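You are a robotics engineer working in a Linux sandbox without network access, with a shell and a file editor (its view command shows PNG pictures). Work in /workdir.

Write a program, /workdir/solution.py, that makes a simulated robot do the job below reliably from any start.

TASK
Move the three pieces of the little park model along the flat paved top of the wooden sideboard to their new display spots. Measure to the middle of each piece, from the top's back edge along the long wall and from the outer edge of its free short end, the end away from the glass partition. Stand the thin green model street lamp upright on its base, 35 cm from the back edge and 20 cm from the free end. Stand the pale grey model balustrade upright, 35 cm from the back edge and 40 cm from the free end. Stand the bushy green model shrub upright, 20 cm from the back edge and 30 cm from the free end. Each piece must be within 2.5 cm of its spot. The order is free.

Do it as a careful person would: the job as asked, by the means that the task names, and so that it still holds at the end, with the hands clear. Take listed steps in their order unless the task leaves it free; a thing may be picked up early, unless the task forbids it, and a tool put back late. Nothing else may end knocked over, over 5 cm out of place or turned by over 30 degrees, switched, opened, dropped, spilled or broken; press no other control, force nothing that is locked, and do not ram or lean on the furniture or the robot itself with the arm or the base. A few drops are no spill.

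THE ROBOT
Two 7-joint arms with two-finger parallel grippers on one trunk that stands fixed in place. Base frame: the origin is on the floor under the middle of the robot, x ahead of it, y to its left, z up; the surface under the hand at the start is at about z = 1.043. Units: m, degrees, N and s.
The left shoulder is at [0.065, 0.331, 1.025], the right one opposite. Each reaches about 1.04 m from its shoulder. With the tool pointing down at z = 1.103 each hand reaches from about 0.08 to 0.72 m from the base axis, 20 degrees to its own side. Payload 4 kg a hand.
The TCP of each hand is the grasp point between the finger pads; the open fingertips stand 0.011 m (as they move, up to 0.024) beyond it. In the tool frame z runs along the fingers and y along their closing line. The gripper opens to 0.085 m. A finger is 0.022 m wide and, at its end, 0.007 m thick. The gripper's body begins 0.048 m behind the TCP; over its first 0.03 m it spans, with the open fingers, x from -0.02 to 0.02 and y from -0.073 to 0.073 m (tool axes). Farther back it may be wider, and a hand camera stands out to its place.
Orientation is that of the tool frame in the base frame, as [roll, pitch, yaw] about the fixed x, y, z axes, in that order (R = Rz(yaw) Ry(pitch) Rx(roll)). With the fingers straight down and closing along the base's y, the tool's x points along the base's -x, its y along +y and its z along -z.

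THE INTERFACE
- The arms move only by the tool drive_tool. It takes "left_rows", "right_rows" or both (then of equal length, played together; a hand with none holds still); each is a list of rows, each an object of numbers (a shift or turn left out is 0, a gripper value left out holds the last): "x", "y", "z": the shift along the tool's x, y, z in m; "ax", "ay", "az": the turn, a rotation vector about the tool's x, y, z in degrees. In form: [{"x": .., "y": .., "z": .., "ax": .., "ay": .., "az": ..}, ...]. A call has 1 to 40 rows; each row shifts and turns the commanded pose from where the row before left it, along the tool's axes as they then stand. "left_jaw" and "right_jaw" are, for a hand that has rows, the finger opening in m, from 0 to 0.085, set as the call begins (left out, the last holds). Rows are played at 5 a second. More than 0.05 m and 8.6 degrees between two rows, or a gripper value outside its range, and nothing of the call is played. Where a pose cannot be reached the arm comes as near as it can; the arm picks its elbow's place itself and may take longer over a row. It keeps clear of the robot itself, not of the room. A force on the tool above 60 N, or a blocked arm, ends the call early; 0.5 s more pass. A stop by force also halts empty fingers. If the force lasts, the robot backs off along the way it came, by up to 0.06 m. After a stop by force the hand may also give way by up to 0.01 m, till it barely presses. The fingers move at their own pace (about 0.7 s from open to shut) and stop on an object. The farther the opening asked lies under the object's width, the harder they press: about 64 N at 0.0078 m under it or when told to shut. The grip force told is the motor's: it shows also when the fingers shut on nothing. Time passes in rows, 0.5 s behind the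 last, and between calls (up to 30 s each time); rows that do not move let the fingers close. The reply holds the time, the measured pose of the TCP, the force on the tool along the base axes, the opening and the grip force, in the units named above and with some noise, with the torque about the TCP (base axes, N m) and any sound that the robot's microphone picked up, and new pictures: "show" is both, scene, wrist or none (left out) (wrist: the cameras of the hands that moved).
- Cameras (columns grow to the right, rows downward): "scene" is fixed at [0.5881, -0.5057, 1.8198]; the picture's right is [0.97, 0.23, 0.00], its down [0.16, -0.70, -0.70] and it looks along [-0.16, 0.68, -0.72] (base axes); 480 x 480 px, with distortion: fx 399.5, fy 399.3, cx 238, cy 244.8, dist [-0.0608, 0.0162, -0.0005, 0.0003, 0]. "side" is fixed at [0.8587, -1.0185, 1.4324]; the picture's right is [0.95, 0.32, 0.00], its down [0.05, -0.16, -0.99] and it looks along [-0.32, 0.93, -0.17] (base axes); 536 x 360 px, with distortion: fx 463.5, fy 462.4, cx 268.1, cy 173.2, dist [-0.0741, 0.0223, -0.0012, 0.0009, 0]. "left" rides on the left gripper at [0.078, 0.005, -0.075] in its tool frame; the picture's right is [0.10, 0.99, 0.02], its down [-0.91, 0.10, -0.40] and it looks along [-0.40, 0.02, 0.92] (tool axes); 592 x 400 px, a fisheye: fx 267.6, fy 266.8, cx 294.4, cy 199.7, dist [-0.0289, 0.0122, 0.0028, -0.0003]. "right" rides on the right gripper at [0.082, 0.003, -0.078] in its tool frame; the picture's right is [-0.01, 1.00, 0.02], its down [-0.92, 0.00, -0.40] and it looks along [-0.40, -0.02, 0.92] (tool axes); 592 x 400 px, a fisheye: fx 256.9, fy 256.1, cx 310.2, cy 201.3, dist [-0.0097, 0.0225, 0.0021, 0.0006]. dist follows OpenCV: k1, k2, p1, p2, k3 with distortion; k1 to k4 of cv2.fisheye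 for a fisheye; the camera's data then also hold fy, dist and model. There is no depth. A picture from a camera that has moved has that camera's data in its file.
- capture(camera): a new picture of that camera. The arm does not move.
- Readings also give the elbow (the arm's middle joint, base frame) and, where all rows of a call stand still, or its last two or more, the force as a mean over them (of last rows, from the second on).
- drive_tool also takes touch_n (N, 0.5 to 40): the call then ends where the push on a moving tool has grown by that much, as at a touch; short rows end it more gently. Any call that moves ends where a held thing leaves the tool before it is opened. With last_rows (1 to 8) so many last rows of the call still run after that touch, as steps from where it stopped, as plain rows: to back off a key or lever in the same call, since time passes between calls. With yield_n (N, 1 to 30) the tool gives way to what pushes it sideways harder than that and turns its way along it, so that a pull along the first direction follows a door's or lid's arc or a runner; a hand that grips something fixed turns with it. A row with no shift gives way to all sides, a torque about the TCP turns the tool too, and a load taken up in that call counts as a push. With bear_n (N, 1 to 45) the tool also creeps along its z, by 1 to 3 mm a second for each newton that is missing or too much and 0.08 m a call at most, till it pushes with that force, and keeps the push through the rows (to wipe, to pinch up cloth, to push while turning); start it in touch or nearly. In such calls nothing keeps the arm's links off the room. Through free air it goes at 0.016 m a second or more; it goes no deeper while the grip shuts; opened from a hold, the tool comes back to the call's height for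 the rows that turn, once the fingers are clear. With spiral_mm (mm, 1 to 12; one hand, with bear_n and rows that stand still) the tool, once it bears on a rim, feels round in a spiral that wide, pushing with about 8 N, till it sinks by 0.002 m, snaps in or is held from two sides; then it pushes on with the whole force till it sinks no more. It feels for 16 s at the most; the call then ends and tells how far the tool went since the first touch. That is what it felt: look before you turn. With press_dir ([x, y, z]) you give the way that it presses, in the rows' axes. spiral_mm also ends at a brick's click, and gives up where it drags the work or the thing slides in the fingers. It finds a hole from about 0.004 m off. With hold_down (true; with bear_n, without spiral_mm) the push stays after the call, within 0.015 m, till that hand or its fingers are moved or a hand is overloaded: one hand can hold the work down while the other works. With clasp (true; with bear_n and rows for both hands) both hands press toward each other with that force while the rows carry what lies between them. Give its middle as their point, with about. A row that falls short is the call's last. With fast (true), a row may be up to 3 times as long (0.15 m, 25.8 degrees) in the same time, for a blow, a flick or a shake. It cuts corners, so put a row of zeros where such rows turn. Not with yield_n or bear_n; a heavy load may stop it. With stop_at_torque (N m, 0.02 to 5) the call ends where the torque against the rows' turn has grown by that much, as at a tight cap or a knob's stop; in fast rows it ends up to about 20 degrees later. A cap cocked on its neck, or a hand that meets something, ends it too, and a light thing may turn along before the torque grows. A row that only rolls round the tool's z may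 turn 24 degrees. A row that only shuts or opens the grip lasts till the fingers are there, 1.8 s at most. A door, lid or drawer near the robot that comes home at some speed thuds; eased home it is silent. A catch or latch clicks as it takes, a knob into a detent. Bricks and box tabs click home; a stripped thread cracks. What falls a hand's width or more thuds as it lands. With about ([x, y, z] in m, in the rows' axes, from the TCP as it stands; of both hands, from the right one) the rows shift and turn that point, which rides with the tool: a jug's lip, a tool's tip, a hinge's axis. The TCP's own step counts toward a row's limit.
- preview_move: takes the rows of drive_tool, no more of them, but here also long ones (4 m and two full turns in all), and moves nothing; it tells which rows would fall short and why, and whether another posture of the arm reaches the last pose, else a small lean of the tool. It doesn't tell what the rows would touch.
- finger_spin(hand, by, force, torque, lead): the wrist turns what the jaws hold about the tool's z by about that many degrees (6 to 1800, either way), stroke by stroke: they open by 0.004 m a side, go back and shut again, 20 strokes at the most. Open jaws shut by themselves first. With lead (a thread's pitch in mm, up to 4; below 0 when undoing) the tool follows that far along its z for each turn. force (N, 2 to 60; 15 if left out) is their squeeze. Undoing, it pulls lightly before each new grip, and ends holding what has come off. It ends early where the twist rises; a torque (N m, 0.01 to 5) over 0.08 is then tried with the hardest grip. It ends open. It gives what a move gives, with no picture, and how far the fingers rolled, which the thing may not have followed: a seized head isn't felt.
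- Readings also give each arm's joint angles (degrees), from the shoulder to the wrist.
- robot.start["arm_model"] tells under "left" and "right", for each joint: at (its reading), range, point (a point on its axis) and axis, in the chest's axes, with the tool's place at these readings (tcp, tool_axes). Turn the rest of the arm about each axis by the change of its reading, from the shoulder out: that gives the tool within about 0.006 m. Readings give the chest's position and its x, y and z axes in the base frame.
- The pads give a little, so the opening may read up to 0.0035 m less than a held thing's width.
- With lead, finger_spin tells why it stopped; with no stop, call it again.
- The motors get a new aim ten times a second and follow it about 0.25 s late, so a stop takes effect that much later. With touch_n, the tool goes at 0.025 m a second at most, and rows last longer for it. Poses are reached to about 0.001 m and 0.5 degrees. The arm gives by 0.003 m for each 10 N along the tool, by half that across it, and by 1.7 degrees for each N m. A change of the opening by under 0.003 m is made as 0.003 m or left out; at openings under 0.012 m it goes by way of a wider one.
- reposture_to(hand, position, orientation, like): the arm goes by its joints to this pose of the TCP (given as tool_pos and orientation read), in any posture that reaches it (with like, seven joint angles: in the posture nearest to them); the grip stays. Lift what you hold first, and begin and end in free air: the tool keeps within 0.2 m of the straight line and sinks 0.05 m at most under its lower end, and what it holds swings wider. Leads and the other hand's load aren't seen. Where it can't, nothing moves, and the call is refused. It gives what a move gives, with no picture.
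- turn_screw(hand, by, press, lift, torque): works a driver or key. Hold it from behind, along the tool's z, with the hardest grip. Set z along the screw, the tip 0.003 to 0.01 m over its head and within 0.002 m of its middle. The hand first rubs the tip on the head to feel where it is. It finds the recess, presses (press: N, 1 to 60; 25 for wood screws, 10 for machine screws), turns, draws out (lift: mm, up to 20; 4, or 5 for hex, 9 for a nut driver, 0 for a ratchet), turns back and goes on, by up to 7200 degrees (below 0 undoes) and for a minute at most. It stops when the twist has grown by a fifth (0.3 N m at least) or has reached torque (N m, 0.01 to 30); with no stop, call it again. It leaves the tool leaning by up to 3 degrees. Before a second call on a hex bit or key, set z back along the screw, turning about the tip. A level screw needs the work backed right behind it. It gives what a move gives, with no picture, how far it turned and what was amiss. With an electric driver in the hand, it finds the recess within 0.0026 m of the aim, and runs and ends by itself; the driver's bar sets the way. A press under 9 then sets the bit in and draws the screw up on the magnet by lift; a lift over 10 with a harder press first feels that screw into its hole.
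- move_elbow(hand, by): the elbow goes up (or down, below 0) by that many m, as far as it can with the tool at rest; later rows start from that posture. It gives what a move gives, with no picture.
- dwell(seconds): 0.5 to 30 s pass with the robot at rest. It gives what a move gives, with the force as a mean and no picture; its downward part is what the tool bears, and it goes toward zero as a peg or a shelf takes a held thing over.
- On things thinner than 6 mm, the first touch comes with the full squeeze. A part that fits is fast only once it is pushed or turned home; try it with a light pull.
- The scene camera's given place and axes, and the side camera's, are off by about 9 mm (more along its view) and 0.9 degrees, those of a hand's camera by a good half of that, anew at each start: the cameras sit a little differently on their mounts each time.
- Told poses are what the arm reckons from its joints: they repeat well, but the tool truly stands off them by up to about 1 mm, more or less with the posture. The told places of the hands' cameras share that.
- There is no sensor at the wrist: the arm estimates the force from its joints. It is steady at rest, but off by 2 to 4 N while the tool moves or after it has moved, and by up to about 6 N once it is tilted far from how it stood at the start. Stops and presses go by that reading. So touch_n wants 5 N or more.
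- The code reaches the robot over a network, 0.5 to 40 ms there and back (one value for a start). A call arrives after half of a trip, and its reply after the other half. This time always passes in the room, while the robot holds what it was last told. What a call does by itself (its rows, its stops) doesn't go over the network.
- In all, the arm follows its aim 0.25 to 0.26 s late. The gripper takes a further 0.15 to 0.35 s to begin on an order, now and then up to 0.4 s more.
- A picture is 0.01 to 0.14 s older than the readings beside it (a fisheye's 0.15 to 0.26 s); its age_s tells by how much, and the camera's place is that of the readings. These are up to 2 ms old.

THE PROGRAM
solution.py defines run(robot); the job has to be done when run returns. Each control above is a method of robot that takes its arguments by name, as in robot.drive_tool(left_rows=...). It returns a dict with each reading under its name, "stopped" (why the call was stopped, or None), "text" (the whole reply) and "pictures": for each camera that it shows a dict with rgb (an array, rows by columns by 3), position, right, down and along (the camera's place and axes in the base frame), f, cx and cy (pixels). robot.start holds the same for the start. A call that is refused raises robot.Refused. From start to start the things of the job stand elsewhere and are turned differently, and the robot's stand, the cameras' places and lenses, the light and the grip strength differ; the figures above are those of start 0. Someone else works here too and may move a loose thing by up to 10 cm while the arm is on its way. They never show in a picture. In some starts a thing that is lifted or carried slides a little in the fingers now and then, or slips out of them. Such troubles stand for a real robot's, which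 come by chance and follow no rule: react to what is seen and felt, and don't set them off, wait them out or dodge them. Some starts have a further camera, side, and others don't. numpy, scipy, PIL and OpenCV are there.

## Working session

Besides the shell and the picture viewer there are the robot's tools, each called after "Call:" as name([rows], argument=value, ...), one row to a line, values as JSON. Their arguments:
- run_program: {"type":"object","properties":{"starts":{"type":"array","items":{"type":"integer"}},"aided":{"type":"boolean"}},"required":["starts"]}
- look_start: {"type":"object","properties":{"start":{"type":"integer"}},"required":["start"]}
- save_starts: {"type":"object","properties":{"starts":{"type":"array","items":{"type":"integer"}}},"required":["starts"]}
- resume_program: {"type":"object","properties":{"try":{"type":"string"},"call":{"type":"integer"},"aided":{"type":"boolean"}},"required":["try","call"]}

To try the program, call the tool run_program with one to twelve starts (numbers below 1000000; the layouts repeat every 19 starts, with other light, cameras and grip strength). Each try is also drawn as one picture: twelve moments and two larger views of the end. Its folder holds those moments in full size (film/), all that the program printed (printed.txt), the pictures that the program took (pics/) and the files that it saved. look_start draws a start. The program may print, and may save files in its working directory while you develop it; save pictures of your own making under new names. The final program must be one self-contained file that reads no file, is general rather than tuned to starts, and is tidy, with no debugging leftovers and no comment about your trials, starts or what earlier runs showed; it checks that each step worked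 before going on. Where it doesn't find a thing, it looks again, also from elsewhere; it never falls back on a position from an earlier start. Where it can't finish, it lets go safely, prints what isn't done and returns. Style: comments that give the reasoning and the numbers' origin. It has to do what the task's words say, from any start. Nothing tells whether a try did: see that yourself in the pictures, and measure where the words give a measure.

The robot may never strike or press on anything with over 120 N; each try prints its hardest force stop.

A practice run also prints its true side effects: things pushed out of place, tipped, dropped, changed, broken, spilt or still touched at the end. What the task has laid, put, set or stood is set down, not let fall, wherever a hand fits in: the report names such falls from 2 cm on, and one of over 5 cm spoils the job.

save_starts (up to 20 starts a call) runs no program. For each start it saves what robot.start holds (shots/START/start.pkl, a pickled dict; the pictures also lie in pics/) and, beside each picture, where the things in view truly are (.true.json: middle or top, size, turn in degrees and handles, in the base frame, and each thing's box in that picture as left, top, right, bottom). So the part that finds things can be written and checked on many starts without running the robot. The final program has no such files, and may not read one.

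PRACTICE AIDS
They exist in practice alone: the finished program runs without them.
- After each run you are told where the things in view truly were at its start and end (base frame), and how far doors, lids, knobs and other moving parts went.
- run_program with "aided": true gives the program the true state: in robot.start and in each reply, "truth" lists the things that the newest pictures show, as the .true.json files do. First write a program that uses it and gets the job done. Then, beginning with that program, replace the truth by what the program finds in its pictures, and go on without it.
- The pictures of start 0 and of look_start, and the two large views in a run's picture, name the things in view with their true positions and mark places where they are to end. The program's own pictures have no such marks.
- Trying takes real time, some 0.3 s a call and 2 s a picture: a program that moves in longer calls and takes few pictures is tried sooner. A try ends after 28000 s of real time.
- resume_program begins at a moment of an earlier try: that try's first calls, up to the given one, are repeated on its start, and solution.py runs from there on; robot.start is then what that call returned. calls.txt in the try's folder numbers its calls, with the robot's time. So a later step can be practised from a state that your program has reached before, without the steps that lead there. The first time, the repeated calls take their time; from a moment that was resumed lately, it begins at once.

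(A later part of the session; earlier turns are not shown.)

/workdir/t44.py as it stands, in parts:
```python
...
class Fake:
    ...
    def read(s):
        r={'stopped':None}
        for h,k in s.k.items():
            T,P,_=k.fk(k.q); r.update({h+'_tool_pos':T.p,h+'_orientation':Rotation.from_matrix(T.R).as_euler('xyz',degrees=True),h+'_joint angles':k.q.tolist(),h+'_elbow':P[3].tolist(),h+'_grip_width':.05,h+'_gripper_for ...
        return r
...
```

```bash
cd /workdir && sed -n 420,860p solution.py
```

```text
    angle, front, end, back, far = fit
    if ((offsets(fit) < 0.004).sum(1) * CELL).min() < 0.15:
        raise Trouble("an edge of the top is not clearly seen")
    axes = turn(UP, angle)
    return Top(Pose(axes @ [back, end, height], axes), back - front, far - end)


# ---------------------------------------------------------------- the pieces

def box(xs, ys, zs):
    return np.array(list(itertools.product(xs, ys, zs)), float)


def turned(profile, x=0.0):
    """Corners of a round part with an upright axis, from (radius, height) pairs."""
    angles = np.radians(np.arange(0, 360, 30))
    return np.array([(x + r * np.cos(a), r * np.sin(a), z) for r, z in profile for a in angles])


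def ball(x, y, z, radius):
    latitudes = np.radians(np.arange(-75, 90, 30))
    return radius * turned(zip(np.cos(latitudes), np.sin(latitudes))) + (x, y, z)


# Shapes as measured in rectified close-ups, at a middling size; each piece's own
# size is fitted. A piece's origin is on its underside, below its middle.
GLOBE_HEIGHT = 0.137
PILLAR_X = -0.0445
LEAF_CLUMPS = np.array([  # x, y, z and radius in mm
    (20, 26, 26, 12), (-20, 18, 27, 10), (-11, 1, 29, 12), (11, 7, 30, 9), (20, -9, 30, 11),
    (-22, -18, 36, 13), (-9, -29, 39, 7), (-13, 13, 42, 9), (-8, 0, 55, 9), (-15, -24, 55, 10),
    (8, 12, 56, 10), (-29, 5, 57, 7), (-18, 23, 60, 12)]) / 1000
SIZES = {"lamp": (0.060, 0.032, 0.150), "balustrade": (0.120, 0.070, 0.090), "shrub": (0.064, 0.064, 0.072)}
PARTS = {  # convex parts with their materials; later ones cover earlier ones, seen from above
    "lamp": [("lime", turned([(0.016, 0), (0.013, 0.009)])),
             ("lime", turned([(0.0065, 0.009), (0.004, 0.125)])),
             ("sign", box((-0.030, 0.030), (-0.0045, 0.0045), (0.084, 0.114))),
             ("white", ball(0, 0, GLOBE_HEIGHT, 0.0128))],
    "balustrade": [("bars", box((-0.059, 0.059), (-0.034, -0.031), (0, 0.038))),
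                   ("bars", box((-0.059, 0.059), (0.031, 0.034), (0, 0.038))),
                   ("pale", box((-0.060, 0.060), (-0.035, 0.035), (0, 0.005))),
                   ("pale", turned([(0.0125, 0.005), (0.0125, 0.073), (0.007, 0.084)], PILLAR_X)),
                   ("gold", ball(PILLAR_X, 0, 0.092, 0.0062))],
    "shrub": [("pot", turned([(0.021, 0), (0.023, 0.014)]))] + [("leaf", ball(*clump)) for clump in LEAF_CLUMPS],
}
# Which of the three axes share a scale factor.
STRETCH = {"lamp": [0, 0, 1], "balustrade": [0, 1, 2], "shrub": [0, 0, 0]}
# A few telling points of each piece, for the coarse search.
MARKS = {
    "lamp": [("lime", (0, 0, z)) for z in (0.005, 0.025, 0.045, 0.065)]
    + [("sign", (x, 0, 0.099)) for x in (-0.022, 0.022)] + [("white", (0, 0, GLOBE_HEIGHT))] * 2,
    "balustrade": [("pale", (x, y, 0.005)) for x in (-0.052, -0.02, 0.02, 0.052) for y in (-0.028, 0, 0.028)]
    + [("pale", (PILLAR_X, 0, z)) for z in (0.055, 0.065, 0.075)] + [("gold", (PILLAR_X, 0, 0.092))],
    "shrub": [("leaf", clump[:3]) for clump in LEAF_CLUMPS] + [("pot", (0, 0, 0.005))] * 2,
}
UPRIGHT = Pose(np.zeros(3), np.eye(3))
# The ways a fallen piece can lie; the round shrub may have rolled any way.
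SIDES = {"lamp": [Pose(0.0155 * UP, turn([1, 0, 0], -91))],
         "balustrade": [Pose(0.035 * UP, turn([1, 0, 0], angle)) for angle in (-90, 90)],
         "shrub": [Pose(0.033 * UP, turn([1, 0, 0], -90) @ turn(UP, roll)) for roll in range(0, 360, 30)]}


class Piece(namedtuple("Piece", "name pose scale")):
    """A piece as it is believed to be: its frame and its size against the model's."""

    def at(self, pose):
        return self._replace(pose=pose)

    def points(self, model_points):
        return self.pose.carry(np.asarray(model_points) * self.scale)

    @property
    def twins(self):
        """The piece, and the same half turned about its axis."""
        return self, self.at(Pose(self.pose.p, self.pose.R @ turn(UP, 180)))

    @property
    def middle(self):
        return self.points(SIZES[self.name][2] / 2 * UP)

    @property
    def lowest(self):
        return min(self.points(corners)[:, 2].min() for _, corners in PARTS[self.name])

    @property
    def fallen(self):
        return self.pose.R[2, 2] < np.cos(np.radians(45))


def add_evidence(view, top):
    """Give the view one map for each material: positive where a pixel speaks for
    it, negative where against, 0 where it can't tell. False if there's no paving
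    in view to judge colours by. The limits lie between the colours' measured ranges."""
    colours = relative_colours(view, top.grid(0.015, 0.01).reshape(-1, 3))
    if colours is None:
        return False
    red, blue, light = colours
    green = ramp(red, -0.10, -0.28) * ramp(blue, 0.02, -0.10)  # the glass upstand is bluer
    lime = green * ramp(light, -0.25, 0.05)
    leaf = green * ramp(light, 0.30, 0.10)
    pale = ramp(blue + 0.15 * light, 0.08, 0.20) * ramp(light, -0.25, 0.0) * ramp(red, -0.45, -0.3)
    white = pale * ramp(light, 0.30, 0.65)
    crimson = ramp(red + blue, 0.12, 0.25) * ramp(red, -0.04, 0.06) * ramp(blue, -0.08, 0.03)  # wood is yellower
    # The sign's red face blurs to brown where it meets its green frame: bridge that seam.
    sign = cv2.morphologyEx(np.maximum(crimson, lime), cv2.MORPH_CLOSE, np.ones((5, 5), np.uint8))
    gold = ramp(blue, -0.08, -0.22) * ramp(red, -0.22, -0.12) * ramp(light, -0.1, 0.15)
    pot = np.maximum(ramp(red, 0.15, 0.28), ramp(red, 0.05, 0.15) * ramp(light, -0.2, -0.45))  # lit or shaded
    # Beyond the sideboard, the room has pale walls and brown wood of its own.
    trust = np.where(top.is_backdrop(view.pose.p, view.sight), 1, 0.1)
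    # A pixel with any piece's colour may be one piece hiding another.
    doubt = 1 - 0.7 * np.maximum.reduce([green, pale, sign])

    def evidence(match, reward=1.0, penalty=1.0):
        return ((match * reward - (1 - match) * penalty * doubt) * view.free).astype(np.float32)

    view.evidence = {
        "lime": evidence(lime),
        "sign": evidence(sign, 1.0, 1 - pale),    # its letters are white
        "white": evidence(white, trust, 1 - pale),  # shaded, the globe is merely pale
        "pale": evidence(pale, trust),
        "bars": evidence(pale, trust, 0.4),       # one sees through between the bars
        "gold": evidence(gold, 4 * trust, 0.5),   # small, but it pins the pillar down
        "leaf": evidence(leaf, 1.0, ramp(light, -1.3, -0.6)),  # deep shade has no colour
        "pot": evidence(pot, trust, 0.25),
    }
    return True


class Closeup:
    """A view's evidence round one place, redrawn as by a plain camera aimed there."""

    PIXEL, HALF = 0.0012, 90  # 22 cm across: the longest piece and room to shift it

    def __init__(self, view, target):
        along = unit(target - view.pose.p)
        right = unit(np.cross(view.pose.R[:, 1], along))
        distance = np.linalg.norm(target - view.pose.p)
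        self.pose = Pose(view.pose.p, np.column_stack([right, np.cross(along, right), along]))
        self.focal = distance / self.PIXEL
        steps = np.arange(-self.HALF, self.HALF) * self.PIXEL
        points = self.pose.carry(np.swapaxes(level_grid(steps, steps, distance), 0, 1))
        *maps, self.free = view.sample(points, *view.evidence.values(), view.free)
        self.maps = dict(zip(view.evidence, maps))
        self.weight = min(1.0, view.focal[0] / self.focal)  # coarse pictures count for less

    def judge(self, piece):
        """The evidence summed over the piece's outline, and the area and the share seen of it."""
        canvas = np.zeros(self.free.shape, np.uint8)
        labels = {}
        relative = piece.at(self.pose.inverse().times(piece.pose))
        for material, corners in PARTS[piece.name]:
            label = labels.setdefault(material, len(labels) + 1)
            local = relative.points(corners)
            pixels = local[:, :2] / np.maximum(local[:, 2:], 0.01) * self.focal + self.HALF
            cv2.fillConvexPoly(canvas, cv2.convexHull((pixels * 16).astype(np.int32)), label, shift=4)
        total = sum(self.maps[material][canvas == label].sum() for material, label in labels.items())
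        area = self.free[canvas > 0].sum()
        return np.array([self.weight * total, self.weight * area, area / max(1, np.count_nonzero(canvas))])


def closeups(views, piece):
    shots = [Closeup(view, piece.middle) for view in views]
    return [shot for shot in shots if shot.judge(piece)[1] > 0]


def support(views, piece):
    """The evidence for a piece at its place, and the area and share seen, summed over the views."""
    return sum((shot.judge(piece) for shot in closeups(views, piece)), np.zeros(3))


# What a fit may vary, of shift (0 to 2) and rotation vector (3 to 5).
FLAT, ROLLING, LIFTED, LEANING = [0, 1, 5], [0, 1, 3, 4, 5], [0, 1, 2, 5], [0, 1, 2, 3, 4, 5]


def refine(views, piece, free=None, resize=False):
    """Shift and turn a piece till it best fits the pictures; with `resize`, scale it too."""
    shots = closeups(views, piece)
    # Shift, rotation vector and scale factors, in steps that move an outline by some 3 mm.
    steps = np.array([0.003] * 3 + [3, 3, 6] + [0.04] * 3)
    free = free or (ROLLING if piece.name == "shrub" and piece.fallen else FLAT)
    free = free + [6 + k for k in set(STRETCH[piece.name])] * resize
    middle = piece.middle

    def varied(values):
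        change = np.zeros(9)
        change[free] = values * steps[free]
        spin = turn(change[3:6], 1)
        pose = Pose(middle + change[:3] + spin @ (piece.pose.p - middle), spin @ piece.pose.R)
        return Piece(piece.name, pose, piece.scale + change[6:][STRETCH[piece.name]])

    def cost(values):
        option = varied(values)
        oddness = (((option.scale - 1) / 0.08) ** 4).sum()  # sizes differ by some percent only
        return 10 * oddness * len(shots) - sum(shot.judge(option)[0] for shot in shots)

    best = np.zeros(len(free))
    for span in (1.5, -1.0, 0.5):  # restarts, since the pixel grid makes the cost rough
        simplex = np.vstack([best, best + span * np.eye(len(free))])
        best = minimize(cost, best, method="Nelder-Mead",
                        options={"initial_simplex": simplex, "xatol": 0.08, "fatol": 3, "maxfev": 200}).x
    return varied(best)


def scan(views, top, name, scale, rest):
    """Search the whole top for a piece that rests in a given way. Yields, for each
    turn, how well its marks fit where they fit best, and the piece at that place."""
    cell = 0.004
    grid = top.grid(cell)
    marks = []
    for material, point in MARKS[name]:
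        point = rest.carry(point * scale)
        total, count = np.sum([view.sample(grid + point[2] * UP, view.evidence[material], view.free)
                               for view in views], axis=0)
        marks.append((point, cv2.GaussianBlur(total / (count + 1), (0, 0), 0.8)))
    for yaw in range(0, 360, 8):
        total = np.zeros(grid.shape[:2])
        for point, plan in marks:
            x, y, _ = turn(UP, yaw) @ point / cell
            total += cv2.warpAffine(plan, np.array([[1, 0, -y], [0, 1, -x]]), total.shape[::-1])
        place = grid[np.unravel_index(total.argmax(), total.shape)]
        yield total.max(), Piece(name, Pose(place, top.frame.R @ turn(UP, yaw)).times(rest), scale)


def guesses(views, top, name, scale, rests):
    """The likeliest few poses of a piece that really differ in how they are turned."""
    hits = sorted((hit for rest in rests for hit in scan(views, top, name, scale, rest)), key=lambda hit: -hit[0])
    ranked = sorted((piece for _, piece in hits[:60]), key=lambda piece: -support(views, piece)[0])
    chosen = []
    for piece in ranked:
        if all(np.linalg.norm(piece.pose.turn_to(other.pose)) > 35 for other in chosen):
            chosen.append(piece)
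    return chosen[:3]


# Evidence per pixel of outline: a piece in full view gets about the first figure or more,
# and wrong places stay under the second.
CLEAR_MATCH = {"lamp": 0.45, "balustrade": 0.60, "shrub": 0.52}
LEAST_MATCH = {"lamp": 0.15, "balustrade": 0.35, "shrub": 0.35}
LEAST_SHARE = 0.5  # with less of its outline seen, any patch of the right colour passes for a piece


def match(views, piece):
    """How well the pictures bear a piece out; None where they show too little of its place."""
    total, area, share = support(views, piece)
    return total / area if share > LEAST_SHARE else None


def vagueness(views, piece):
    """How far off a fit may be for want of a near view: beyond half a metre, what is
    left of a camera's error of aim (up to 1.7 degrees) begins to tell."""
    ranges = [np.linalg.norm(view.pose.p - piece.middle) for view in views if match([view], piece) is not None]
    return 0.03 * (min(ranges, default=1.0) - 0.5)


def locate(views, top, name, known=None):
    """The piece as these pictures show it, or None. Without `known`, its size is fitted too."""
    if not views:
        return None
    options = []
    if known is not None:
        # With its pillar hidden, the balustrade may have been fitted the wrong way round.
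        near = refine(views, max(known.twins, key=lambda twin: support(views, twin)[0]))
        if (match(views, near) or 0) > CLEAR_MATCH[name] and np.linalg.norm(near.middle - known.middle) < 0.008:
            return near
        options.append((near, 1.05))  # in doubt it has stayed as it was
    scale = np.ones(3) if known is None else known.scale
    for rests, odds in (([UPRIGHT], 1.0), (SIDES[name], 0.85)):  # and in doubt it stands
        options += [(refine(views, guess, resize=known is None), odds)
                    for guess in guesses(views, top, name, scale, rests)]
    best, _ = max(options, key=lambda option: support(views, option[0])[0] * option[1])
    return best if (match(views, best) or 0) > LEAST_MATCH[name] else None


def locate_held(views, piece, tool, headroom):
    """A held piece as these pictures show it, or None. From where it is believed to
    be it may have slid down as far as the top, or swung about the jaws' closing line."""
    shots = closeups(views, piece)

    def score(option):
        return sum(shot.judge(option)[0] for shot in shots)

    def slipped(drop, swing):
        pivot = tool.times(Pose(np.zeros(3), turn([0, 1, 0], swing))).times(tool.inverse())
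        return piece.at(pivot.times(piece.pose.shifted(-drop * UP)))

    drops = np.linspace(0, headroom, 5)
    slid = refine(views, max((slipped(drop, 0) for drop in drops), key=score), LIFTED)
    swings = [slipped(drop, swing) for drop in drops for swing in range(-40, 41, 4)]
    swung = refine(views, max([slid] + swings, key=score), LEANING)
    total, area, _ = support(views, slid)
    # With more freedom a fit always gains a hundredth or so; only a clear gain means a lean.
    seen = swung if score(swung) > total + 0.04 * area else slid
    return seen if (match(views, seen) or 0) > LEAST_MATCH[piece.name] else None


# ---------------------------------------------------------------- planning

CARRY_HEIGHT = 0.018  # clear of the paving, yet a piece that slips falls next to nothing
CARRY_SPEED = 0.045   # m/s: after a slip the late stop drags the lamp's head under 2 cm; it topples at 3
STANDOFF = 0.075      # the last straight stretch before a grasp, and the first after it
TRAVEL_HEIGHT = 0.20  # of the empty hand's underside: 5 cm over the lamp
TIGHT_GAP, GOOD_GAP = 0.004, 0.035  # about the error of a fit; enough not to think about
LAST_RESORT = 100     # the cost of a tight gap: more than any other move costs in all

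# What fills space, as balls: the part that is gripped, and what the fingers must miss.
CORES = {
    "lamp": np.vstack([chain((0, 0, 0.02), (0, 0, 0.12), 0.007, 9), [(0, 0, GLOBE_HEIGHT, 0.0135)]]),
    "balustrade": chain((PILLAR_X, 0, 0.014), (PILLAR_X, 0, 0.085), 0.0145, 6),
    "shrub": np.column_stack([turned([(0.021, 0.035), (0.021, 0.062)]), np.full(24, 0.012)]),
}
FRINGES = {
    "lamp": np.vstack([chain((-0.024, 0, z), (0.024, 0, z), 0.008, 5) for z in (0.091, 0.107)]
                      + [np.column_stack([turned([(0.010, 0.006)]), np.full(12, 0.007)])]),
    "balustrade": np.vstack([chain((-0.053, y, z), (0.053, y, z), 0.010, 8)
                             for y in (-0.028, 0.028) for z in (0.009, 0.030)]),
    "shrub": np.vstack([LEAF_CLUMPS, np.column_stack([turned([(0.015, 0.007)]), np.full(12, 0.008)])]),
}

# A hold: the point between the pads (in the piece's frame), how far short of it the
# TCP stays, the width there, the opening to come in with, the least grip force,
# and the tool's tilts to choose from.
Hold = namedtuple("Hold", "point short width opening force tilts")
LIGHT, MEDIUM, FIRM = 14, 24, 32  # newtons; the jaws' lightest grip is about 20
# By its globe the lamp hangs plumb, and the hand stays above the other pieces.
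GLOBE = Hold((0, 0, GLOBE_HEIGHT), 0.004, 0.0245, 0.055, LIGHT, range(15, 76, 10))
# The railings are nearly as wide as the jaws open. The pillar is off-centre, so grip it firmly.
PILLAR = Hold((PILLAR_X, 0, 0.064), 0.002, 0.026, 0.050, FIRM, range(10, 71, 10))
# High up on the shrub, since deeper in the hand its leaves would foul the finger links.
CROWN = Hold((0, 0, 0.057), 0.003, 0.062, OPEN, MEDIUM, (15, 25, 35, 45, 52, 60))
STANDING_HOLDS = {"lamp": [GLOBE], "balustrade": [PILLAR], "shrub": [CROWN]}
# Standing a fallen piece up takes a quarter turn of the hand, which may begin tilted either way.
EITHER_WAY = range(-40, 51, 10)
FALLEN_HOLDS = {
    "lamp": [GLOBE._replace(short=0.011, opening=0.045, force=MEDIUM, tilts=EITHER_WAY),
             Hold((0, 0, 0.060), 0.011, 0.011, 0.040, MEDIUM, EITHER_WAY)],  # the pole, below the sign
    "balustrade": [PILLAR._replace(tilts=EITHER_WAY)],
    "shrub": [CROWN._replace(point=(0, 0, 0.048), short=0.012, tilts=EITHER_WAY)],
}

# `grasp` is the tool's pose in the piece's frame, `stations` the piece's poses on its way.
Move = namedtuple("Move", "cost hand piece hold grasp stations")


def piece_balls(piece, *tables):
    balls = np.vstack([table[piece.name] for table in tables or (CORES, FRINGES)])
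    return np.column_stack([piece.points(balls[:, :3]), balls[:, 3] * piece.scale[0]])


def gap(balls, others):
    return (cdist(balls[:, :3], others[:, :3]) - balls[:, 3:] - others[:, 3]).min()


def underside(pose, balls):
    return (pose.carry(balls[:, :3])[:, 2] - balls[:, 3]).min()


def carry_path(piece, grasp, stations, top):
    """Tool poses that take a held piece by the stations, its lowest point at carrying height."""
    tools = [station.times(grasp) for station in stations]
    path = tools[:1] + [pose for a, b in zip(tools, tools[1:]) for pose in a.steps_to(b, 0.025, 8)]
    lowest = [piece.at(pose.times(grasp.inverse())).lowest for pose in path]
    return [pose.shifted((top.height + CARRY_HEIGHT - low) * UP) for pose, low in zip(path, lowest)]


def hover_over(tool, arm, top):
    """The tool raised to travelling height, and drawn in as far as the arm needs for that."""
    raised = tool.shifted(max(0, top.height + TRAVEL_HEIGHT - underside(tool, OPEN_HAND)) * UP)
    wrist = raised.backed(arm.tool).p - arm.shoulder
    outward = wrist * (1, 1, 0)
    limit = np.sqrt(max(0, (arm.upper + arm.fore - 0.04) ** 2 - wrist[2] ** 2))
    return raised.shifted(-max(0, np.linalg.norm(outward) - limit) * unit(outward))


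class Planner:
    """Weighs the ways for one arm to move a piece by one hold past the obstacles
    (balls), shunning grasps like those of the moves that have failed."""

    def __init__(self, top, arm, piece, hold, obstacles, failed):
        self.top, self.arm, self.piece, self.hold, self.obstacles = top, arm, piece, hold, obstacles
        self.shunned = [move.grasp for move in failed if (move.hand, move.hold) == (arm.hand, hold)]
        self.open_hand = hand_balls(hold.opening)
        self.shut_hand = hand_balls(hold.width * piece.scale[0])

    def posture(self, tool):
        """How awkward a tool pose is for the arm with its elbow up, and the arm's links."""
        arm = self.arm
        wrist = tool.backed(arm.tool).p
        span = np.linalg.norm(wrist - arm.shoulder)
        slack = arm.upper + arm.fore - span
        if slack < 0.012 or span < 0.33 or wrist[0] < arm.shoulder[0] + 0.05:
            return np.inf, None
        elbow = arm.high_elbow(wrist)
        bend = np.degrees(np.arccos(np.clip(unit(wrist - elbow) @ tool.R[:, 2], -1, 1)))
        twist = abs(wrap(bearing(tool.R[:, 1]) + 90 - bearing(wrist - arm.shoulder)))
        if bend > 110 or twist > 135:  # the wrist's joints end at 117 and 175 degrees
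            return np.inf, None
        # A straight elbow or a straight wrist leaves the arm little freedom.
        cost = (max(0, 0.05 - slack) / 0.025) ** 2 + (max(0, 30 - bend) / 15) ** 2 + (twist / 70) ** 2
        return cost, link_balls(arm.shoulder, elbow, wrist)

    def clearance(self, balls):
        return min(gap(balls, self.obstacles), self.top.wall_gap(balls).min())

    def sweep(self, tools, hand, load=None):
        """The cost of the postures and of the gaps along some tool poses."""
        # A load may have stood closer to something than it is allowed to come again.
        excused = 0 if load is None else max(0, 0.012 - self.clearance(placed(tools[0], load)))
        awkward, gaps = [], []
        for tool in tools:
            cost, links = self.posture(tool)
            if links is None:
                return np.inf
            balls = np.vstack([placed(tool, hand), links])
            # Fingertips may come close to the paving; the bulkier a part, the less so.
            over = balls[self.top.inset(balls[:, :3]) > -balls[:, 3] - 0.02]
            if (over[:, 2] - 1.25 * over[:, 3] < self.top.height).any():
                return np.inf
            distance = self.clearance(balls)
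            if load is not None:
                fading = ramp(np.linalg.norm(tool.p - tools[0].p), 0.08, 0.02)
                distance = min(distance, self.clearance(placed(tool, load)) + excused * fading)
            if distance < 0:
                return np.inf
            awkward.append(cost)
            gaps.append(distance)
        crowded = [(max(0, GOOD_GAP - distance) / 0.01) ** 3 for distance in gaps]
        return max(awkward) + 0.25 * max(crowded) + 0.1 * sum(crowded) + LAST_RESORT * (min(gaps) < TIGHT_GAP)

    def visit(self, tool):
        """The cost of coming down to a grasp with open jaws, or of leaving it."""
        near = tool.backed(STANDOFF)
        way = [tool] + tool.steps_to(near, 0.02, 90) + near.steps_to(hover_over(near, self.arm, self.top), 0.03, 90)
        return self.sweep(way, self.open_hand)

    def fit(self, grasp):
        """The cost of how the hand lies on the piece itself."""
        piece = self.piece
        fringe = piece_balls(piece.at(UPRIGHT), FRINGES)
        room = min(gap(placed(grasp, hand), fringe) for hand in (self.open_hand, self.shut_hand))
        cost = (np.degrees(np.arccos(np.clip(-grasp.R[2, 2], -1, 1))) / 50) ** 2  # best from above
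        if piece.name == "shrub":  # leaves are bound to be touched: the less the better
```

```bash
cd /workdir && sed -n 860,1342p solution.py
```

```text
        if piece.name == "shrub":  # leaves are bound to be touched: the less the better
            return cost + (min(0, room) / 0.004) ** 2
        lengthwise = grasp.R[0, 1] ** 2
        # Closing along the balustrade, the pads bear its overhang; along the lamp's sign, they may catch on it.
        cost += 5 * (1 - lengthwise) if piece.name == "balustrade" else 15 * lengthwise ** 3 * (not piece.fallen)
        return np.inf if room < 0.001 else cost + (max(0, 0.007 - room) / 0.003) ** 2

    def grasps(self):
        """The grasps by which the piece can be taken where it is, with their costs."""
        piece, hold = self.piece, self.hold
        for heading, tilt in itertools.product(range(0, 360, 10), hold.tilts):
            axes = attitude(bearing(piece.pose.R[:, 0]) + heading, tilt)
            tool = Pose(piece.points(hold.point), axes).backed(hold.short)
            # On a fallen piece the fingertips must stay just above the paving, yet the piece on the pads.
            rise = max(0, self.top.height + 0.002 - underside(tool, self.shut_hand))
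            tool = tool.shifted(rise * UP)
            grasp = piece.pose.inverse().times(tool)
            cost = self.fit(grasp) + (rise / 0.003) ** 2 if rise < 0.006 else np.inf
            if cost < np.inf:
                failures = sum(np.linalg.norm(grasp.turn_to(other)) < 25 for other in self.shunned)
                cost += self.visit(tool) + 2 * failures ** 3  # once may be chance, twice hardly
            if cost < np.inf:
                yield cost, grasp

    def route(self, grasp, end):
        """The best way to carry the piece to a pose: straight, or round by one corner."""
        piece, top, start = self.piece, self.top, self.piece.pose
        load = piece_balls(piece.at(grasp.inverse()))

        def cost(stations):
            return self.sweep(carry_path(piece, grasp, stations, top), self.shut_hand, load)

        best = cost([start, end]), [start, end]
        corners = top.grid(0.07, 0.05).reshape(-1, 3)
        legs = cdist(corners, [start.p, end.p])
        detours = 0.3 + (legs.sum(1) - np.linalg.norm(end.p - start.p)) / 0.08
        for k in np.argsort(detours)[:60]:
            if detours[k] >= best[0]:
                break
            corner = Pose(corners[k], start.R @ turn(start.turn_to(end), legs[k, 0] / legs[k].sum()))
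            best = min(best, (detours[k] + cost([start, corner, end]), [start, corner, end]), key=lambda b: b[0])
        return best

    def best_move(self, ends):
        """The cheapest move that leaves the piece in one of these poses, or None."""
        pairs = []
        for cost, grasp in sorted(self.grasps(), key=lambda g: g[0])[:40]:
            options = [(cost + self.visit(end.times(grasp)), grasp, end) for end in ends]
            pairs += sorted(options, key=lambda o: o[0])[:2]
        best = None
        for rank, (cost, grasp, end) in enumerate(sorted(pairs, key=lambda p: p[0])[:20]):
            if cost == np.inf or best and (cost >= best.cost or rank >= 4 and best.cost < LAST_RESORT):
                break
            extra, stations = self.route(grasp, end)
            if cost + extra < (best.cost if best else np.inf):
                best = Move(cost + extra, self.arm.hand, self.piece, self.hold, grasp, stations)
        return best


def all_round(place, rest=UPRIGHT, step=15):
    """A piece's poses at a place, turned every way."""
    return [Pose(place, turn(UP, yaw)).times(rest) for yaw in range(0, 360, step)]


# ---------------------------------------------------------------- the job

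def lookout(x, y, z, heading, tilt):
    return Pose(np.array([x, y, z]), attitude(heading, tilt))


# All well above the pieces and close to the robot, so they are safe before the walls
# are known. The survey's headings and tilts differ so that the mount errors show.
PARKED = {"left": lookout(0.42, 0.33, 1.36, -10, 55), "right": lookout(0.38, -0.36, 1.36, 40, 62)}
# The arm model's joint angles for those two poses with the elbow up.
PARKED_JOINTS = {"left": [0, -25, 10, 90, -15, 60, 20], "right": [-15, -15, 30, 90, -55, 95, 80]}
SURVEY = [("right", lookout(0.42, -0.33, 1.36, 0, 50)), ("right", lookout(0.64, -0.20, 1.28, 0, 30)),
          ("right", lookout(0.58, -0.02, 1.31, 55, 55)), ("left", lookout(0.42, 0.33, 1.36, 0, 50)),
          ("left", lookout(0.58, 0.05, 1.30, -35, 45)), ("left", lookout(0.58, 0.22, 1.31, 45, 45)),
          ("left", lookout(0.60, 0.38, 1.31, 5, 30))]
SEARCH = [("left", lookout(0.50, 0.36, 1.30, 0, 50)), ("left", lookout(0.45, 0.25, 1.29, 20, 25)),
          ("left", lookout(0.55, 0.02, 1.30, -20, 35)), ("right", lookout(0.52, -0.15, 1.30, 20, 45)),
          ("right", lookout(0.55, -0.28, 1.29, -10, 25))]

ON_SPOT = 0.015    # leaves a centimetre of the tolerance for the error of measuring
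MOVED = 0.018      # more than two fits of one piece differ, even from afar
ELBOW_PLAY = 0.06  # nearer than this to its highest place, the elbow has no height left to gain
MOST_MOVES = 24    # three are needed; the rest is for pieces that slip or get moved
MOST_BLOCKS = 3    # by then it is plain that something unseen is in the arm's way


class Job:
    def __init__(self, robot):
        self.robot, self.reading = robot, robot.start
        self.arms = {hand: Arm(robot.start, hand) for hand in HANDS}
        self.active = "right"  # the hand that may be away from its parking place
        self.mounts, self.top, self.pieces = {}, None, {}
        self.lost, self.failed, self.blocks = set(SPOTS), [], 0

    # ---- moving

    def pose(self, hand):
        return tool_pose(self.reading, hand)

    def drive(self, hand, way, speed=0.2, **options):
        """Go through the poses in straight lines; returns why it stopped early, or None."""
        here, rows = self.pose(hand), []
        for target in way:
            for pose in here.steps_to(target, speed / 5, 8):  # 5 rows a second, of 8.6 degrees at most
                step = np.concatenate([here.local(pose.p), here.turn_to(pose)])
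                rows.append(dict(zip(("x", "y", "z", "ax", "ay", "az"), step.tolist())))
                here = pose
        rows.append({})  # the arm lags and pictures are late: let it come to rest
        for first in range(0, len(rows), 40):
            self.reading = self.robot.drive_tool(**{hand + "_rows": rows[first:first + 40]}, **options)
            if self.reading["stopped"]:
                self.blocks += "blocked" in self.reading["stopped"]
                return self.reading["stopped"]
        return None

    def go(self, hand, way, speed=0.2, **options):
        """Drive, and make sure that the tool got there."""
        stopped = self.drive(hand, way, speed, **options)
        self.raise_elbow(hand)
        here = self.pose(hand)
        if stopped or np.linalg.norm(here.p - way[-1].p) > 0.008 or np.linalg.norm(here.turn_to(way[-1])) > 4:
            raise Trouble(f"the {hand} hand did not arrive: {stopped or 'it fell short'}")

    def raise_elbow(self, hand):
        """As the hand moves the elbow drifts sideways, and might reach the partition:
        bring it back up to where the planning takes it to be."""
        arm = self.arms[hand]
        stray = arm.high_elbow(self.pose(hand).backed(arm.tool).p) - self.reading[hand + "_elbow"]
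        if np.linalg.norm(stray) > ELBOW_PLAY:
            self.reading = self.robot.move_elbow(hand=hand, by=0.3)  # as far as it goes

    def reaches(self, hand, way):
        """Ask the robot whether the arm can follow these poses from where it is."""
        poses = [self.pose(hand)] + way
        rows = [dict(zip(("x", "y", "z", "ax", "ay", "az"), np.concatenate([a.local(b.p), a.turn_to(b)]).tolist()))
                for a, b in zip(poses, poses[1:])]
        return "fall short" not in self.robot.preview_move(**{hand + "_rows": rows})["text"]

    def jaws(self, hand, opening):
        self.reading = self.robot.drive_tool(**{hand + "_rows": [{}], hand + "_jaw": float(np.clip(opening, 0, OPEN))})
        return self.reading[hand + "_grip_width"]

    def holding(self, hand):
        """The jaws are never told to shut fully, so a grip force means a thing in them."""
        return self.reading[hand + "_gripper_force"] > 8

    def unfold(self, hand):
        """Go by the joints to the parking place: elbow up, camera on top, joints mid-range."""
        pose = PARKED[hand]
        self.reading = self.robot.reposture_to(
            hand=hand, position=pose.p.tolist(), like=PARKED_JOINTS[hand],
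            orientation=Rotation.from_matrix(pose.R).as_euler("xyz", degrees=True).tolist())
        self.go(hand, [pose])

    def wound(self, hand):
        """With its upper arm twisted toward a quarter turn, or its wrist about to bend
        backward, the arm would wind on to its joints' ends, where the elbow can't be raised."""
        joints = self.reading[hand + "_joint angles"]
        return abs(joints[2]) > 60 or joints[5] < 10

    def glide(self, hand, target, opening=OPEN):
        """Go straight to a pose, in legs so short that the elbow can't drift far in one."""
        for pose in self.pose(hand).steps_to(target, 0.15, 30):
            self.go(hand, [pose], **{hand + "_jaw": opening})

    def travel(self, hand, target, opening=OPEN):
        """Take an empty hand to a pose above the pieces, with the other one parked."""
        if hand != self.active:
            self.travel(self.active, PARKED[self.active])
            self.active = hand
        if not self.wound(hand) and self.reaches(hand, [target]):
            self.glide(hand, target, opening)
            if not self.wound(hand):
                return
        self.glide(hand, PARKED[hand])  # away from the walls first: a move by the joints swings wide
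        self.unfold(hand)
        self.glide(hand, target, opening)

    # ---- seeing

    def view(self, camera, reply):
        balls = np.vstack([arm.balls(self.reading) for arm in self.arms.values()])
        return View(camera, reply["pictures"][camera], balls, self.mounts.get(camera, np.zeros(6)))

    def snap(self, camera):
        return self.view(camera, self.robot.capture(camera=camera))

    def look(self):
        """Pictures of this moment from both hands and the scene camera."""
        return [view for view in map(self.snap, self.mounts) if add_evidence(view, self.top)]

    def survey(self):
        """Calibrate, and find the top and the pieces; if the top stays unclear, look from elsewhere."""
        # In their first pictures the hands face the other way round, which shows the mount errors best.
        views = [self.view(hand, self.robot.start) for hand in HANDS]
        for hand in HANDS[::-1]:
            self.unfold(hand)
        for lookouts in (SURVEY, SEARCH):
            for hand, pose in lookouts:
                self.travel(hand, pose)
                views.append(self.snap(hand))
            views.append(self.snap("scene"))
            try:
                self.mounts, height, paved_points = calibrate(views)
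                self.top = find_top(views, height, paved_points)
                break
            except Trouble:
                if lookouts is SEARCH:
                    raise
        self.find([view for view in views[-6:] if add_evidence(view, self.top)], SPOTS)

    def find(self, views, names):
        for name in sorted(names):
            known = self.pieces.get(name)
            piece = locate(views, self.top, name, known)
            if piece is None:
                self.lost.add(name)
                continue
            self.lost.discard(name)
            if known is None or np.linalg.norm(piece.middle - known.middle) > vagueness(views, piece):
                self.pieces[name] = piece

    def doubtful(self, views):
        """The pieces whose places these pictures show, but not clearly with them there."""
        fits = {name: match(views, piece) for name, piece in self.pieces.items()}
        return {name for name, fit in fits.items() if fit is not None and fit < CLEAR_MATCH[name]}

    def watch(self, *closely):
        """Look; measure the named pieces afresh, and any other that is lost or in doubt."""
        views = self.look()
        self.find(views, self.doubtful(views) | self.lost | set(closely))

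    def search(self):
        for hand, pose in SEARCH:
            if self.lost:
                self.travel(hand, pose)
                self.watch()

    def review(self):
        """Measure all pieces afresh, in pictures from several lookouts together."""
        views = []
        for hand, pose in SEARCH:
            self.travel(hand, pose)
            views.append(self.snap(hand))
        self.find([view for view in views if add_evidence(view, self.top)], SPOTS)

    # ---- deciding

    def offset(self, name):
        return np.linalg.norm((self.pieces[name].middle - self.top.spot(*SPOTS[name]))[:2])

    def unplaced(self, limit):
        return [name for name, piece in self.pieces.items()
                if name not in self.lost and (piece.fallen or self.offset(name) > limit)]

    def plan(self, piece, ends):
        """The best move of either hand that leaves the piece in one of these poses, or None."""
        moves = []
        for hand, idle in (HANDS, HANDS[::-1]):
            obstacles = [piece_balls(other) for other in self.pieces.values() if other.name != piece.name]
            obstacles.append(placed(PARKED[idle], OPEN_HAND))
            for hold in (FALLEN_HOLDS if piece.fallen else STANDING_HOLDS)[piece.name]:
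                planner = Planner(self.top, self.arms[hand], piece, hold, np.vstack(obstacles), self.failed)
                moves.append(planner.best_move(ends))
        return min(filter(None, moves), key=lambda move: move.cost + 2 * (move.hand != self.active), default=None)

    def plan_home(self, piece):
        return self.plan(piece, all_round(self.top.spot(*SPOTS[piece.name])))

    def plan_halt(self, piece):
        """A move to open paving from where a new grasp can take the piece home, or None."""
        others = np.array([other.middle for other in self.pieces.values() if other.name != piece.name]).reshape(-1, 3)
        places = [place for place in self.top.grid(0.1, 0.12).reshape(-1, 3) if (cdist([place], others) > 0.17).all()]
        lying = Pose((piece.pose.p - piece.middle) * (1, 1, 0) + (piece.pose.p[2] - self.top.height) * UP, piece.pose.R)
        for rest in [UPRIGHT, lying] if piece.fallen else [UPRIGHT]:
            for place in sorted(places, key=lambda place: np.linalg.norm(place - piece.middle))[:8]:
                ends = all_round(place, rest, 30)
                while move := self.plan(piece, ends):
                    if self.plan_home(piece.at(move.stations[-1])):
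                        return move
                    ends = [end for end in ends if end is not move.stations[-1]]
        return None

    def choose(self, names):
        """The easiest move; the lamp is preferred, being the one most in the others' way."""
        moves = [move for move in (self.plan_home(self.pieces[name]) for name in names) if move]
        if moves:
            return min(moves, key=lambda move: move.cost - 8 * (move.piece.name == "lamp"))
        return next(filter(None, (self.plan_halt(self.pieces[name]) for name in names)), None)

    # ---- one move

    def expect(self, before):
        for name, piece in before.items():
            if np.linalg.norm(self.pieces[name].middle - piece.middle) > MOVED:
                raise Trouble(f"the {name} is not where it was")

    def confirm(self, move, before, shaded=False):
        """Look again. Gives the piece's pose, if all still stands as the move was planned for.
        Once the hand shades the piece its colours fade, and only a new place for it counts."""
        name = move.piece.name
        self.watch(name)
        if shaded:
            self.lost.discard(name)
        if name in self.lost:
            raise Trouble(f"the {name} is no longer seen")
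        self.expect(before)
        piece, point = self.pieces[name], move.hold.point
        # The open jaws have some 12 mm to spare on each side.
        if np.linalg.norm(piece.points(point) - before[name].points(point)) > 0.010:
            raise Trouble(f"the {name} is not where the jaws aim")
        # The lamp looks alike from front and back, so a half turn of it is no turn.
        poses = [twin.pose for twin in piece.twins] if name == "lamp" else [piece.pose]
        seen = min(poses, key=lambda pose: np.linalg.norm(move.piece.pose.turn_to(pose)))
        if np.linalg.norm(move.piece.pose.turn_to(seen)) > 12 and not shaded:
            raise Trouble(f"the {name} is turned from how it was")
        return seen

    def grip(self, move):
        """Close step by step till the hold's force is felt, and check the width of what is held."""
        hand, hold = move.hand, move.hold
        expected = hold.width * move.piece.scale[0]
        margin = 0.004 + 0.2 * expected  # the pads give, and the shrub is far from round
        # The force is at its most 10 mm under the width, and the jaws' least step is 3 mm.
        for asked in np.arange(expected - 0.005, max(expected - margin - 0.010, 0.001), -0.0035):
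            width = self.jaws(hand, asked)
            if self.reading[hand + "_gripper_force"] > hold.force or width - asked > 0.010:
                break
        if not self.holding(hand) or abs(width - expected) > margin:
            raise Trouble(f"no proper grip on the {move.piece.name}: the jaws stand at {width * 1000:.0f} mm")

    def in_hand(self, move):
        return move.piece.at(self.pose(move.hand).times(move.grasp.inverse()))

    def headroom(self, move):
        """How far the held piece hangs above the top."""
        return self.in_hand(move).lowest - self.top.height

    def inspect(self, move):
        """Look at all pieces. Gives the move with its grasp as it now is, since the
        held one may have slid or swung in the fingers."""
        name, tool, views = move.piece.name, self.pose(move.hand), self.look()
        self.find(views, self.doubtful(views) - {name})
        # From the hand that holds it, the lamp is all but hidden by the fingers.
        views = [view for view in views if (view.camera, name) != (move.hand, "lamp")]
        seen = locate_held(views, self.in_hand(move), tool, self.headroom(move))
        return move if seen is None else move._replace(grasp=seen.pose.inverse().times(tool))

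    def carry(self, move):
        """Lift the piece and take it along its route, looking after each leg.
        Whatever happens on the way, it is on the top again when this ends."""
        hand, name, taken, before = move.hand, move.piece.name, move.grasp, dict(self.pieces)
        path = carry_path(move.piece, move.grasp, move.stations, self.top)
        legs = [path[:1]] + [path[k:k + 6] for k in range(1, len(path), 6)]
        try:
            for leg in legs:
                self.go(hand, leg, CARRY_SPEED)
                if not self.holding(hand):
                    raise Trouble(f"the {name} has left the fingers")
                move = self.inspect(move)
                if leg is not legs[-1]:
                    self.check_load(move, taken, before)
            self.square(move, move.stations[-1])
        finally:
            if self.holding(hand):
                self.lower(move)
            self.pieces[name] = self.resting(self.in_hand(move))

    def check_load(self, move, taken, before):
        """End the carrying here if the load would soon drag or the way may be blocked."""
        swing = np.degrees(np.arccos(min(taken.R[2] @ move.grasp.R[2], 1)))
        try:
            # How a fallen piece lay is known only roughly, so more may pass for no swing.
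            if self.headroom(move) < 0.006 or swing > (30 if move.piece.fallen else 9):
                raise Trouble(f"the {move.piece.name} has slid in the fingers")
            self.expect(before)
        except Trouble:
            self.square(move, self.resting(self.in_hand(move)).pose)
            raise

    def square(self, move, end):
        """Make up for any shift in the hand, so that the piece hangs just over its end pose."""
        height = np.clip(self.headroom(move), 0.004, 0.012)
        self.go(move.hand, [end.times(move.grasp).shifted(height * UP)], CARRY_SPEED)

    def resting(self, piece):
        """The nearest way of resting on the top for a piece that is let go."""
        rest = max([UPRIGHT] + SIDES[piece.name], key=lambda rest: rest.R[2] @ piece.pose.R[2])
        yaw = bearing(piece.pose.R[:, 0]) if rest is UPRIGHT else bearing(piece.pose.R[:, 2]) - bearing(rest.R[:, 2])
        return piece.at(Pose(np.append(piece.pose.p[:2], self.top.height), turn(UP, yaw)).times(rest))

    def lower(self, move):
        """Sink slowly till the top takes the piece. The force reading drifts by some
        newtons, so a touch that comes too high counts only if it comes again."""
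        for _ in range(2):
            bottom = self.pose(move.hand).shifted(-(max(self.headroom(move), 0) + 0.011) * UP)
            touched = self.drive(move.hand, [bottom], 0.008, touch_n=6)
            if not touched or self.headroom(move) < 0.004 or not self.holding(move.hand):
                break

    def withdraw(self, hand, distance):
        """Draw the open hand straight back, and only then up."""
        near = self.pose(hand).backed(distance)
        self.drive(hand, [near], 0.06)
        self.drive(hand, [hover_over(near, self.arms[hand], self.top)], 0.15)

    def perform(self, move):
        hand, name, before = move.hand, move.piece.name, dict(self.pieces)
        tool, last = (station.times(move.grasp) for station in (move.stations[0], move.stations[-1]))
        self.travel(hand, hover_over(tool.backed(STANDOFF), self.arms[hand], self.top), move.hold.opening)
        route = carry_path(move.piece, move.grasp, move.stations, self.top)[::3]
        if not self.reaches(hand, [tool.backed(STANDOFF), tool, *route, last, last.backed(STANDOFF)]):
            raise Trouble(f"the {hand} arm can't follow the route")
        self.confirm(move, before)
        try:
            self.go(hand, [tool.backed(STANDOFF)], 0.08)
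            seen = self.confirm(move, before)
            tool = Pose(seen.times(move.grasp).p, tool.R)
            self.go(hand, [tool.backed(STANDOFF), tool], 0.025, touch_n=9)
            self.confirm(move, dict(self.pieces), shaded=True)
            try:
                self.grip(move)
                grasp = seen.inverse().times(self.pose(hand))
                self.carry(move._replace(grasp=grasp, stations=[seen] + move.stations[1:]))
            finally:
                self.jaws(hand, move.hold.opening)
                tool = self.pose(hand)
        finally:
            self.withdraw(hand, max(0, STANDOFF + tool.local(self.pose(hand).p)[2]))
            self.watch(name)

    # ---- the whole

    def work(self):
        self.survey()
        for _ in range(MOST_MOVES):
            try:
                self.search()
                if not self.unplaced(ON_SPOT):
                    self.travel(self.active, PARKED[self.active])
                    self.watch(*SPOTS)
                    self.search()
                    if not self.unplaced(ON_SPOT):
                        return
                move = self.choose(self.unplaced(ON_SPOT))
                if move is None:  # a piece may merely have been seen wrongly
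                    self.review()
                    move = self.choose(self.unplaced(ON_SPOT))
                if move is None:
                    print("No safe grasp and route is found for anything that is left.")
                    return
                self.failed.append(move)  # until it has worked
                self.perform(move)
                self.failed.pop()
            except (Trouble, self.robot.Refused) as trouble:
                if self.blocks >= MOST_BLOCKS:
                    raise
                print(f"Planning anew: {trouble}")

    def report(self):
        for name in SPOTS:
            if name in self.lost:
                print(f"NOT DONE: the {name} is not found.")
                continue
            piece = self.pieces[name]
            from_back, from_end = self.top.measure(piece.middle)
            print(f"{'NOT DONE' if name in self.unplaced(TOLERANCE) else 'Done'}: the {name} "
                  f"{'lies' if piece.fallen else 'stands'} {from_back * 100:.1f} cm from the back edge "
                  f"and {from_end * 100:.1f} cm from the free end.")


def run(robot):
    job = Job(robot)
    try:
        job.work()
        job.travel(job.active, PARKED[job.active])
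    except (Trouble, robot.Refused) as trouble:
        print(f"Stopped: {trouble}")
    job.report()
```

```bash
cd /workdir && python - <<'E'
import ast,re
src=open('solution.py').read()
t=ast.parse(src)
names=set()
for n in ast.walk(t):
    if isinstance(n,(ast.FunctionDef,ast.ClassDef)): names.add(n.name)
    if isinstance(n,ast.Name) and isinstance(n.ctx,ast.Store): names.add(n.id)
    if isinstance(n,ast.alias): names.add(n.asname or n.name)
    if isinstance(n,ast.Attribute) and isinstance(n.ctx,ast.Store): names.add(n.attr)
for n in sorted(names):
    if len(re.findall(r'\b'+re.escape(n)+r'\b',src))<2: print('unused',n)
print(re.findall(r'(?i).*(?:truth|open\(|pickle|debug|trial|imwrite).*',src))
E
cp solution.py v/solution_elbow.py
```

```text
unused run
[]
```

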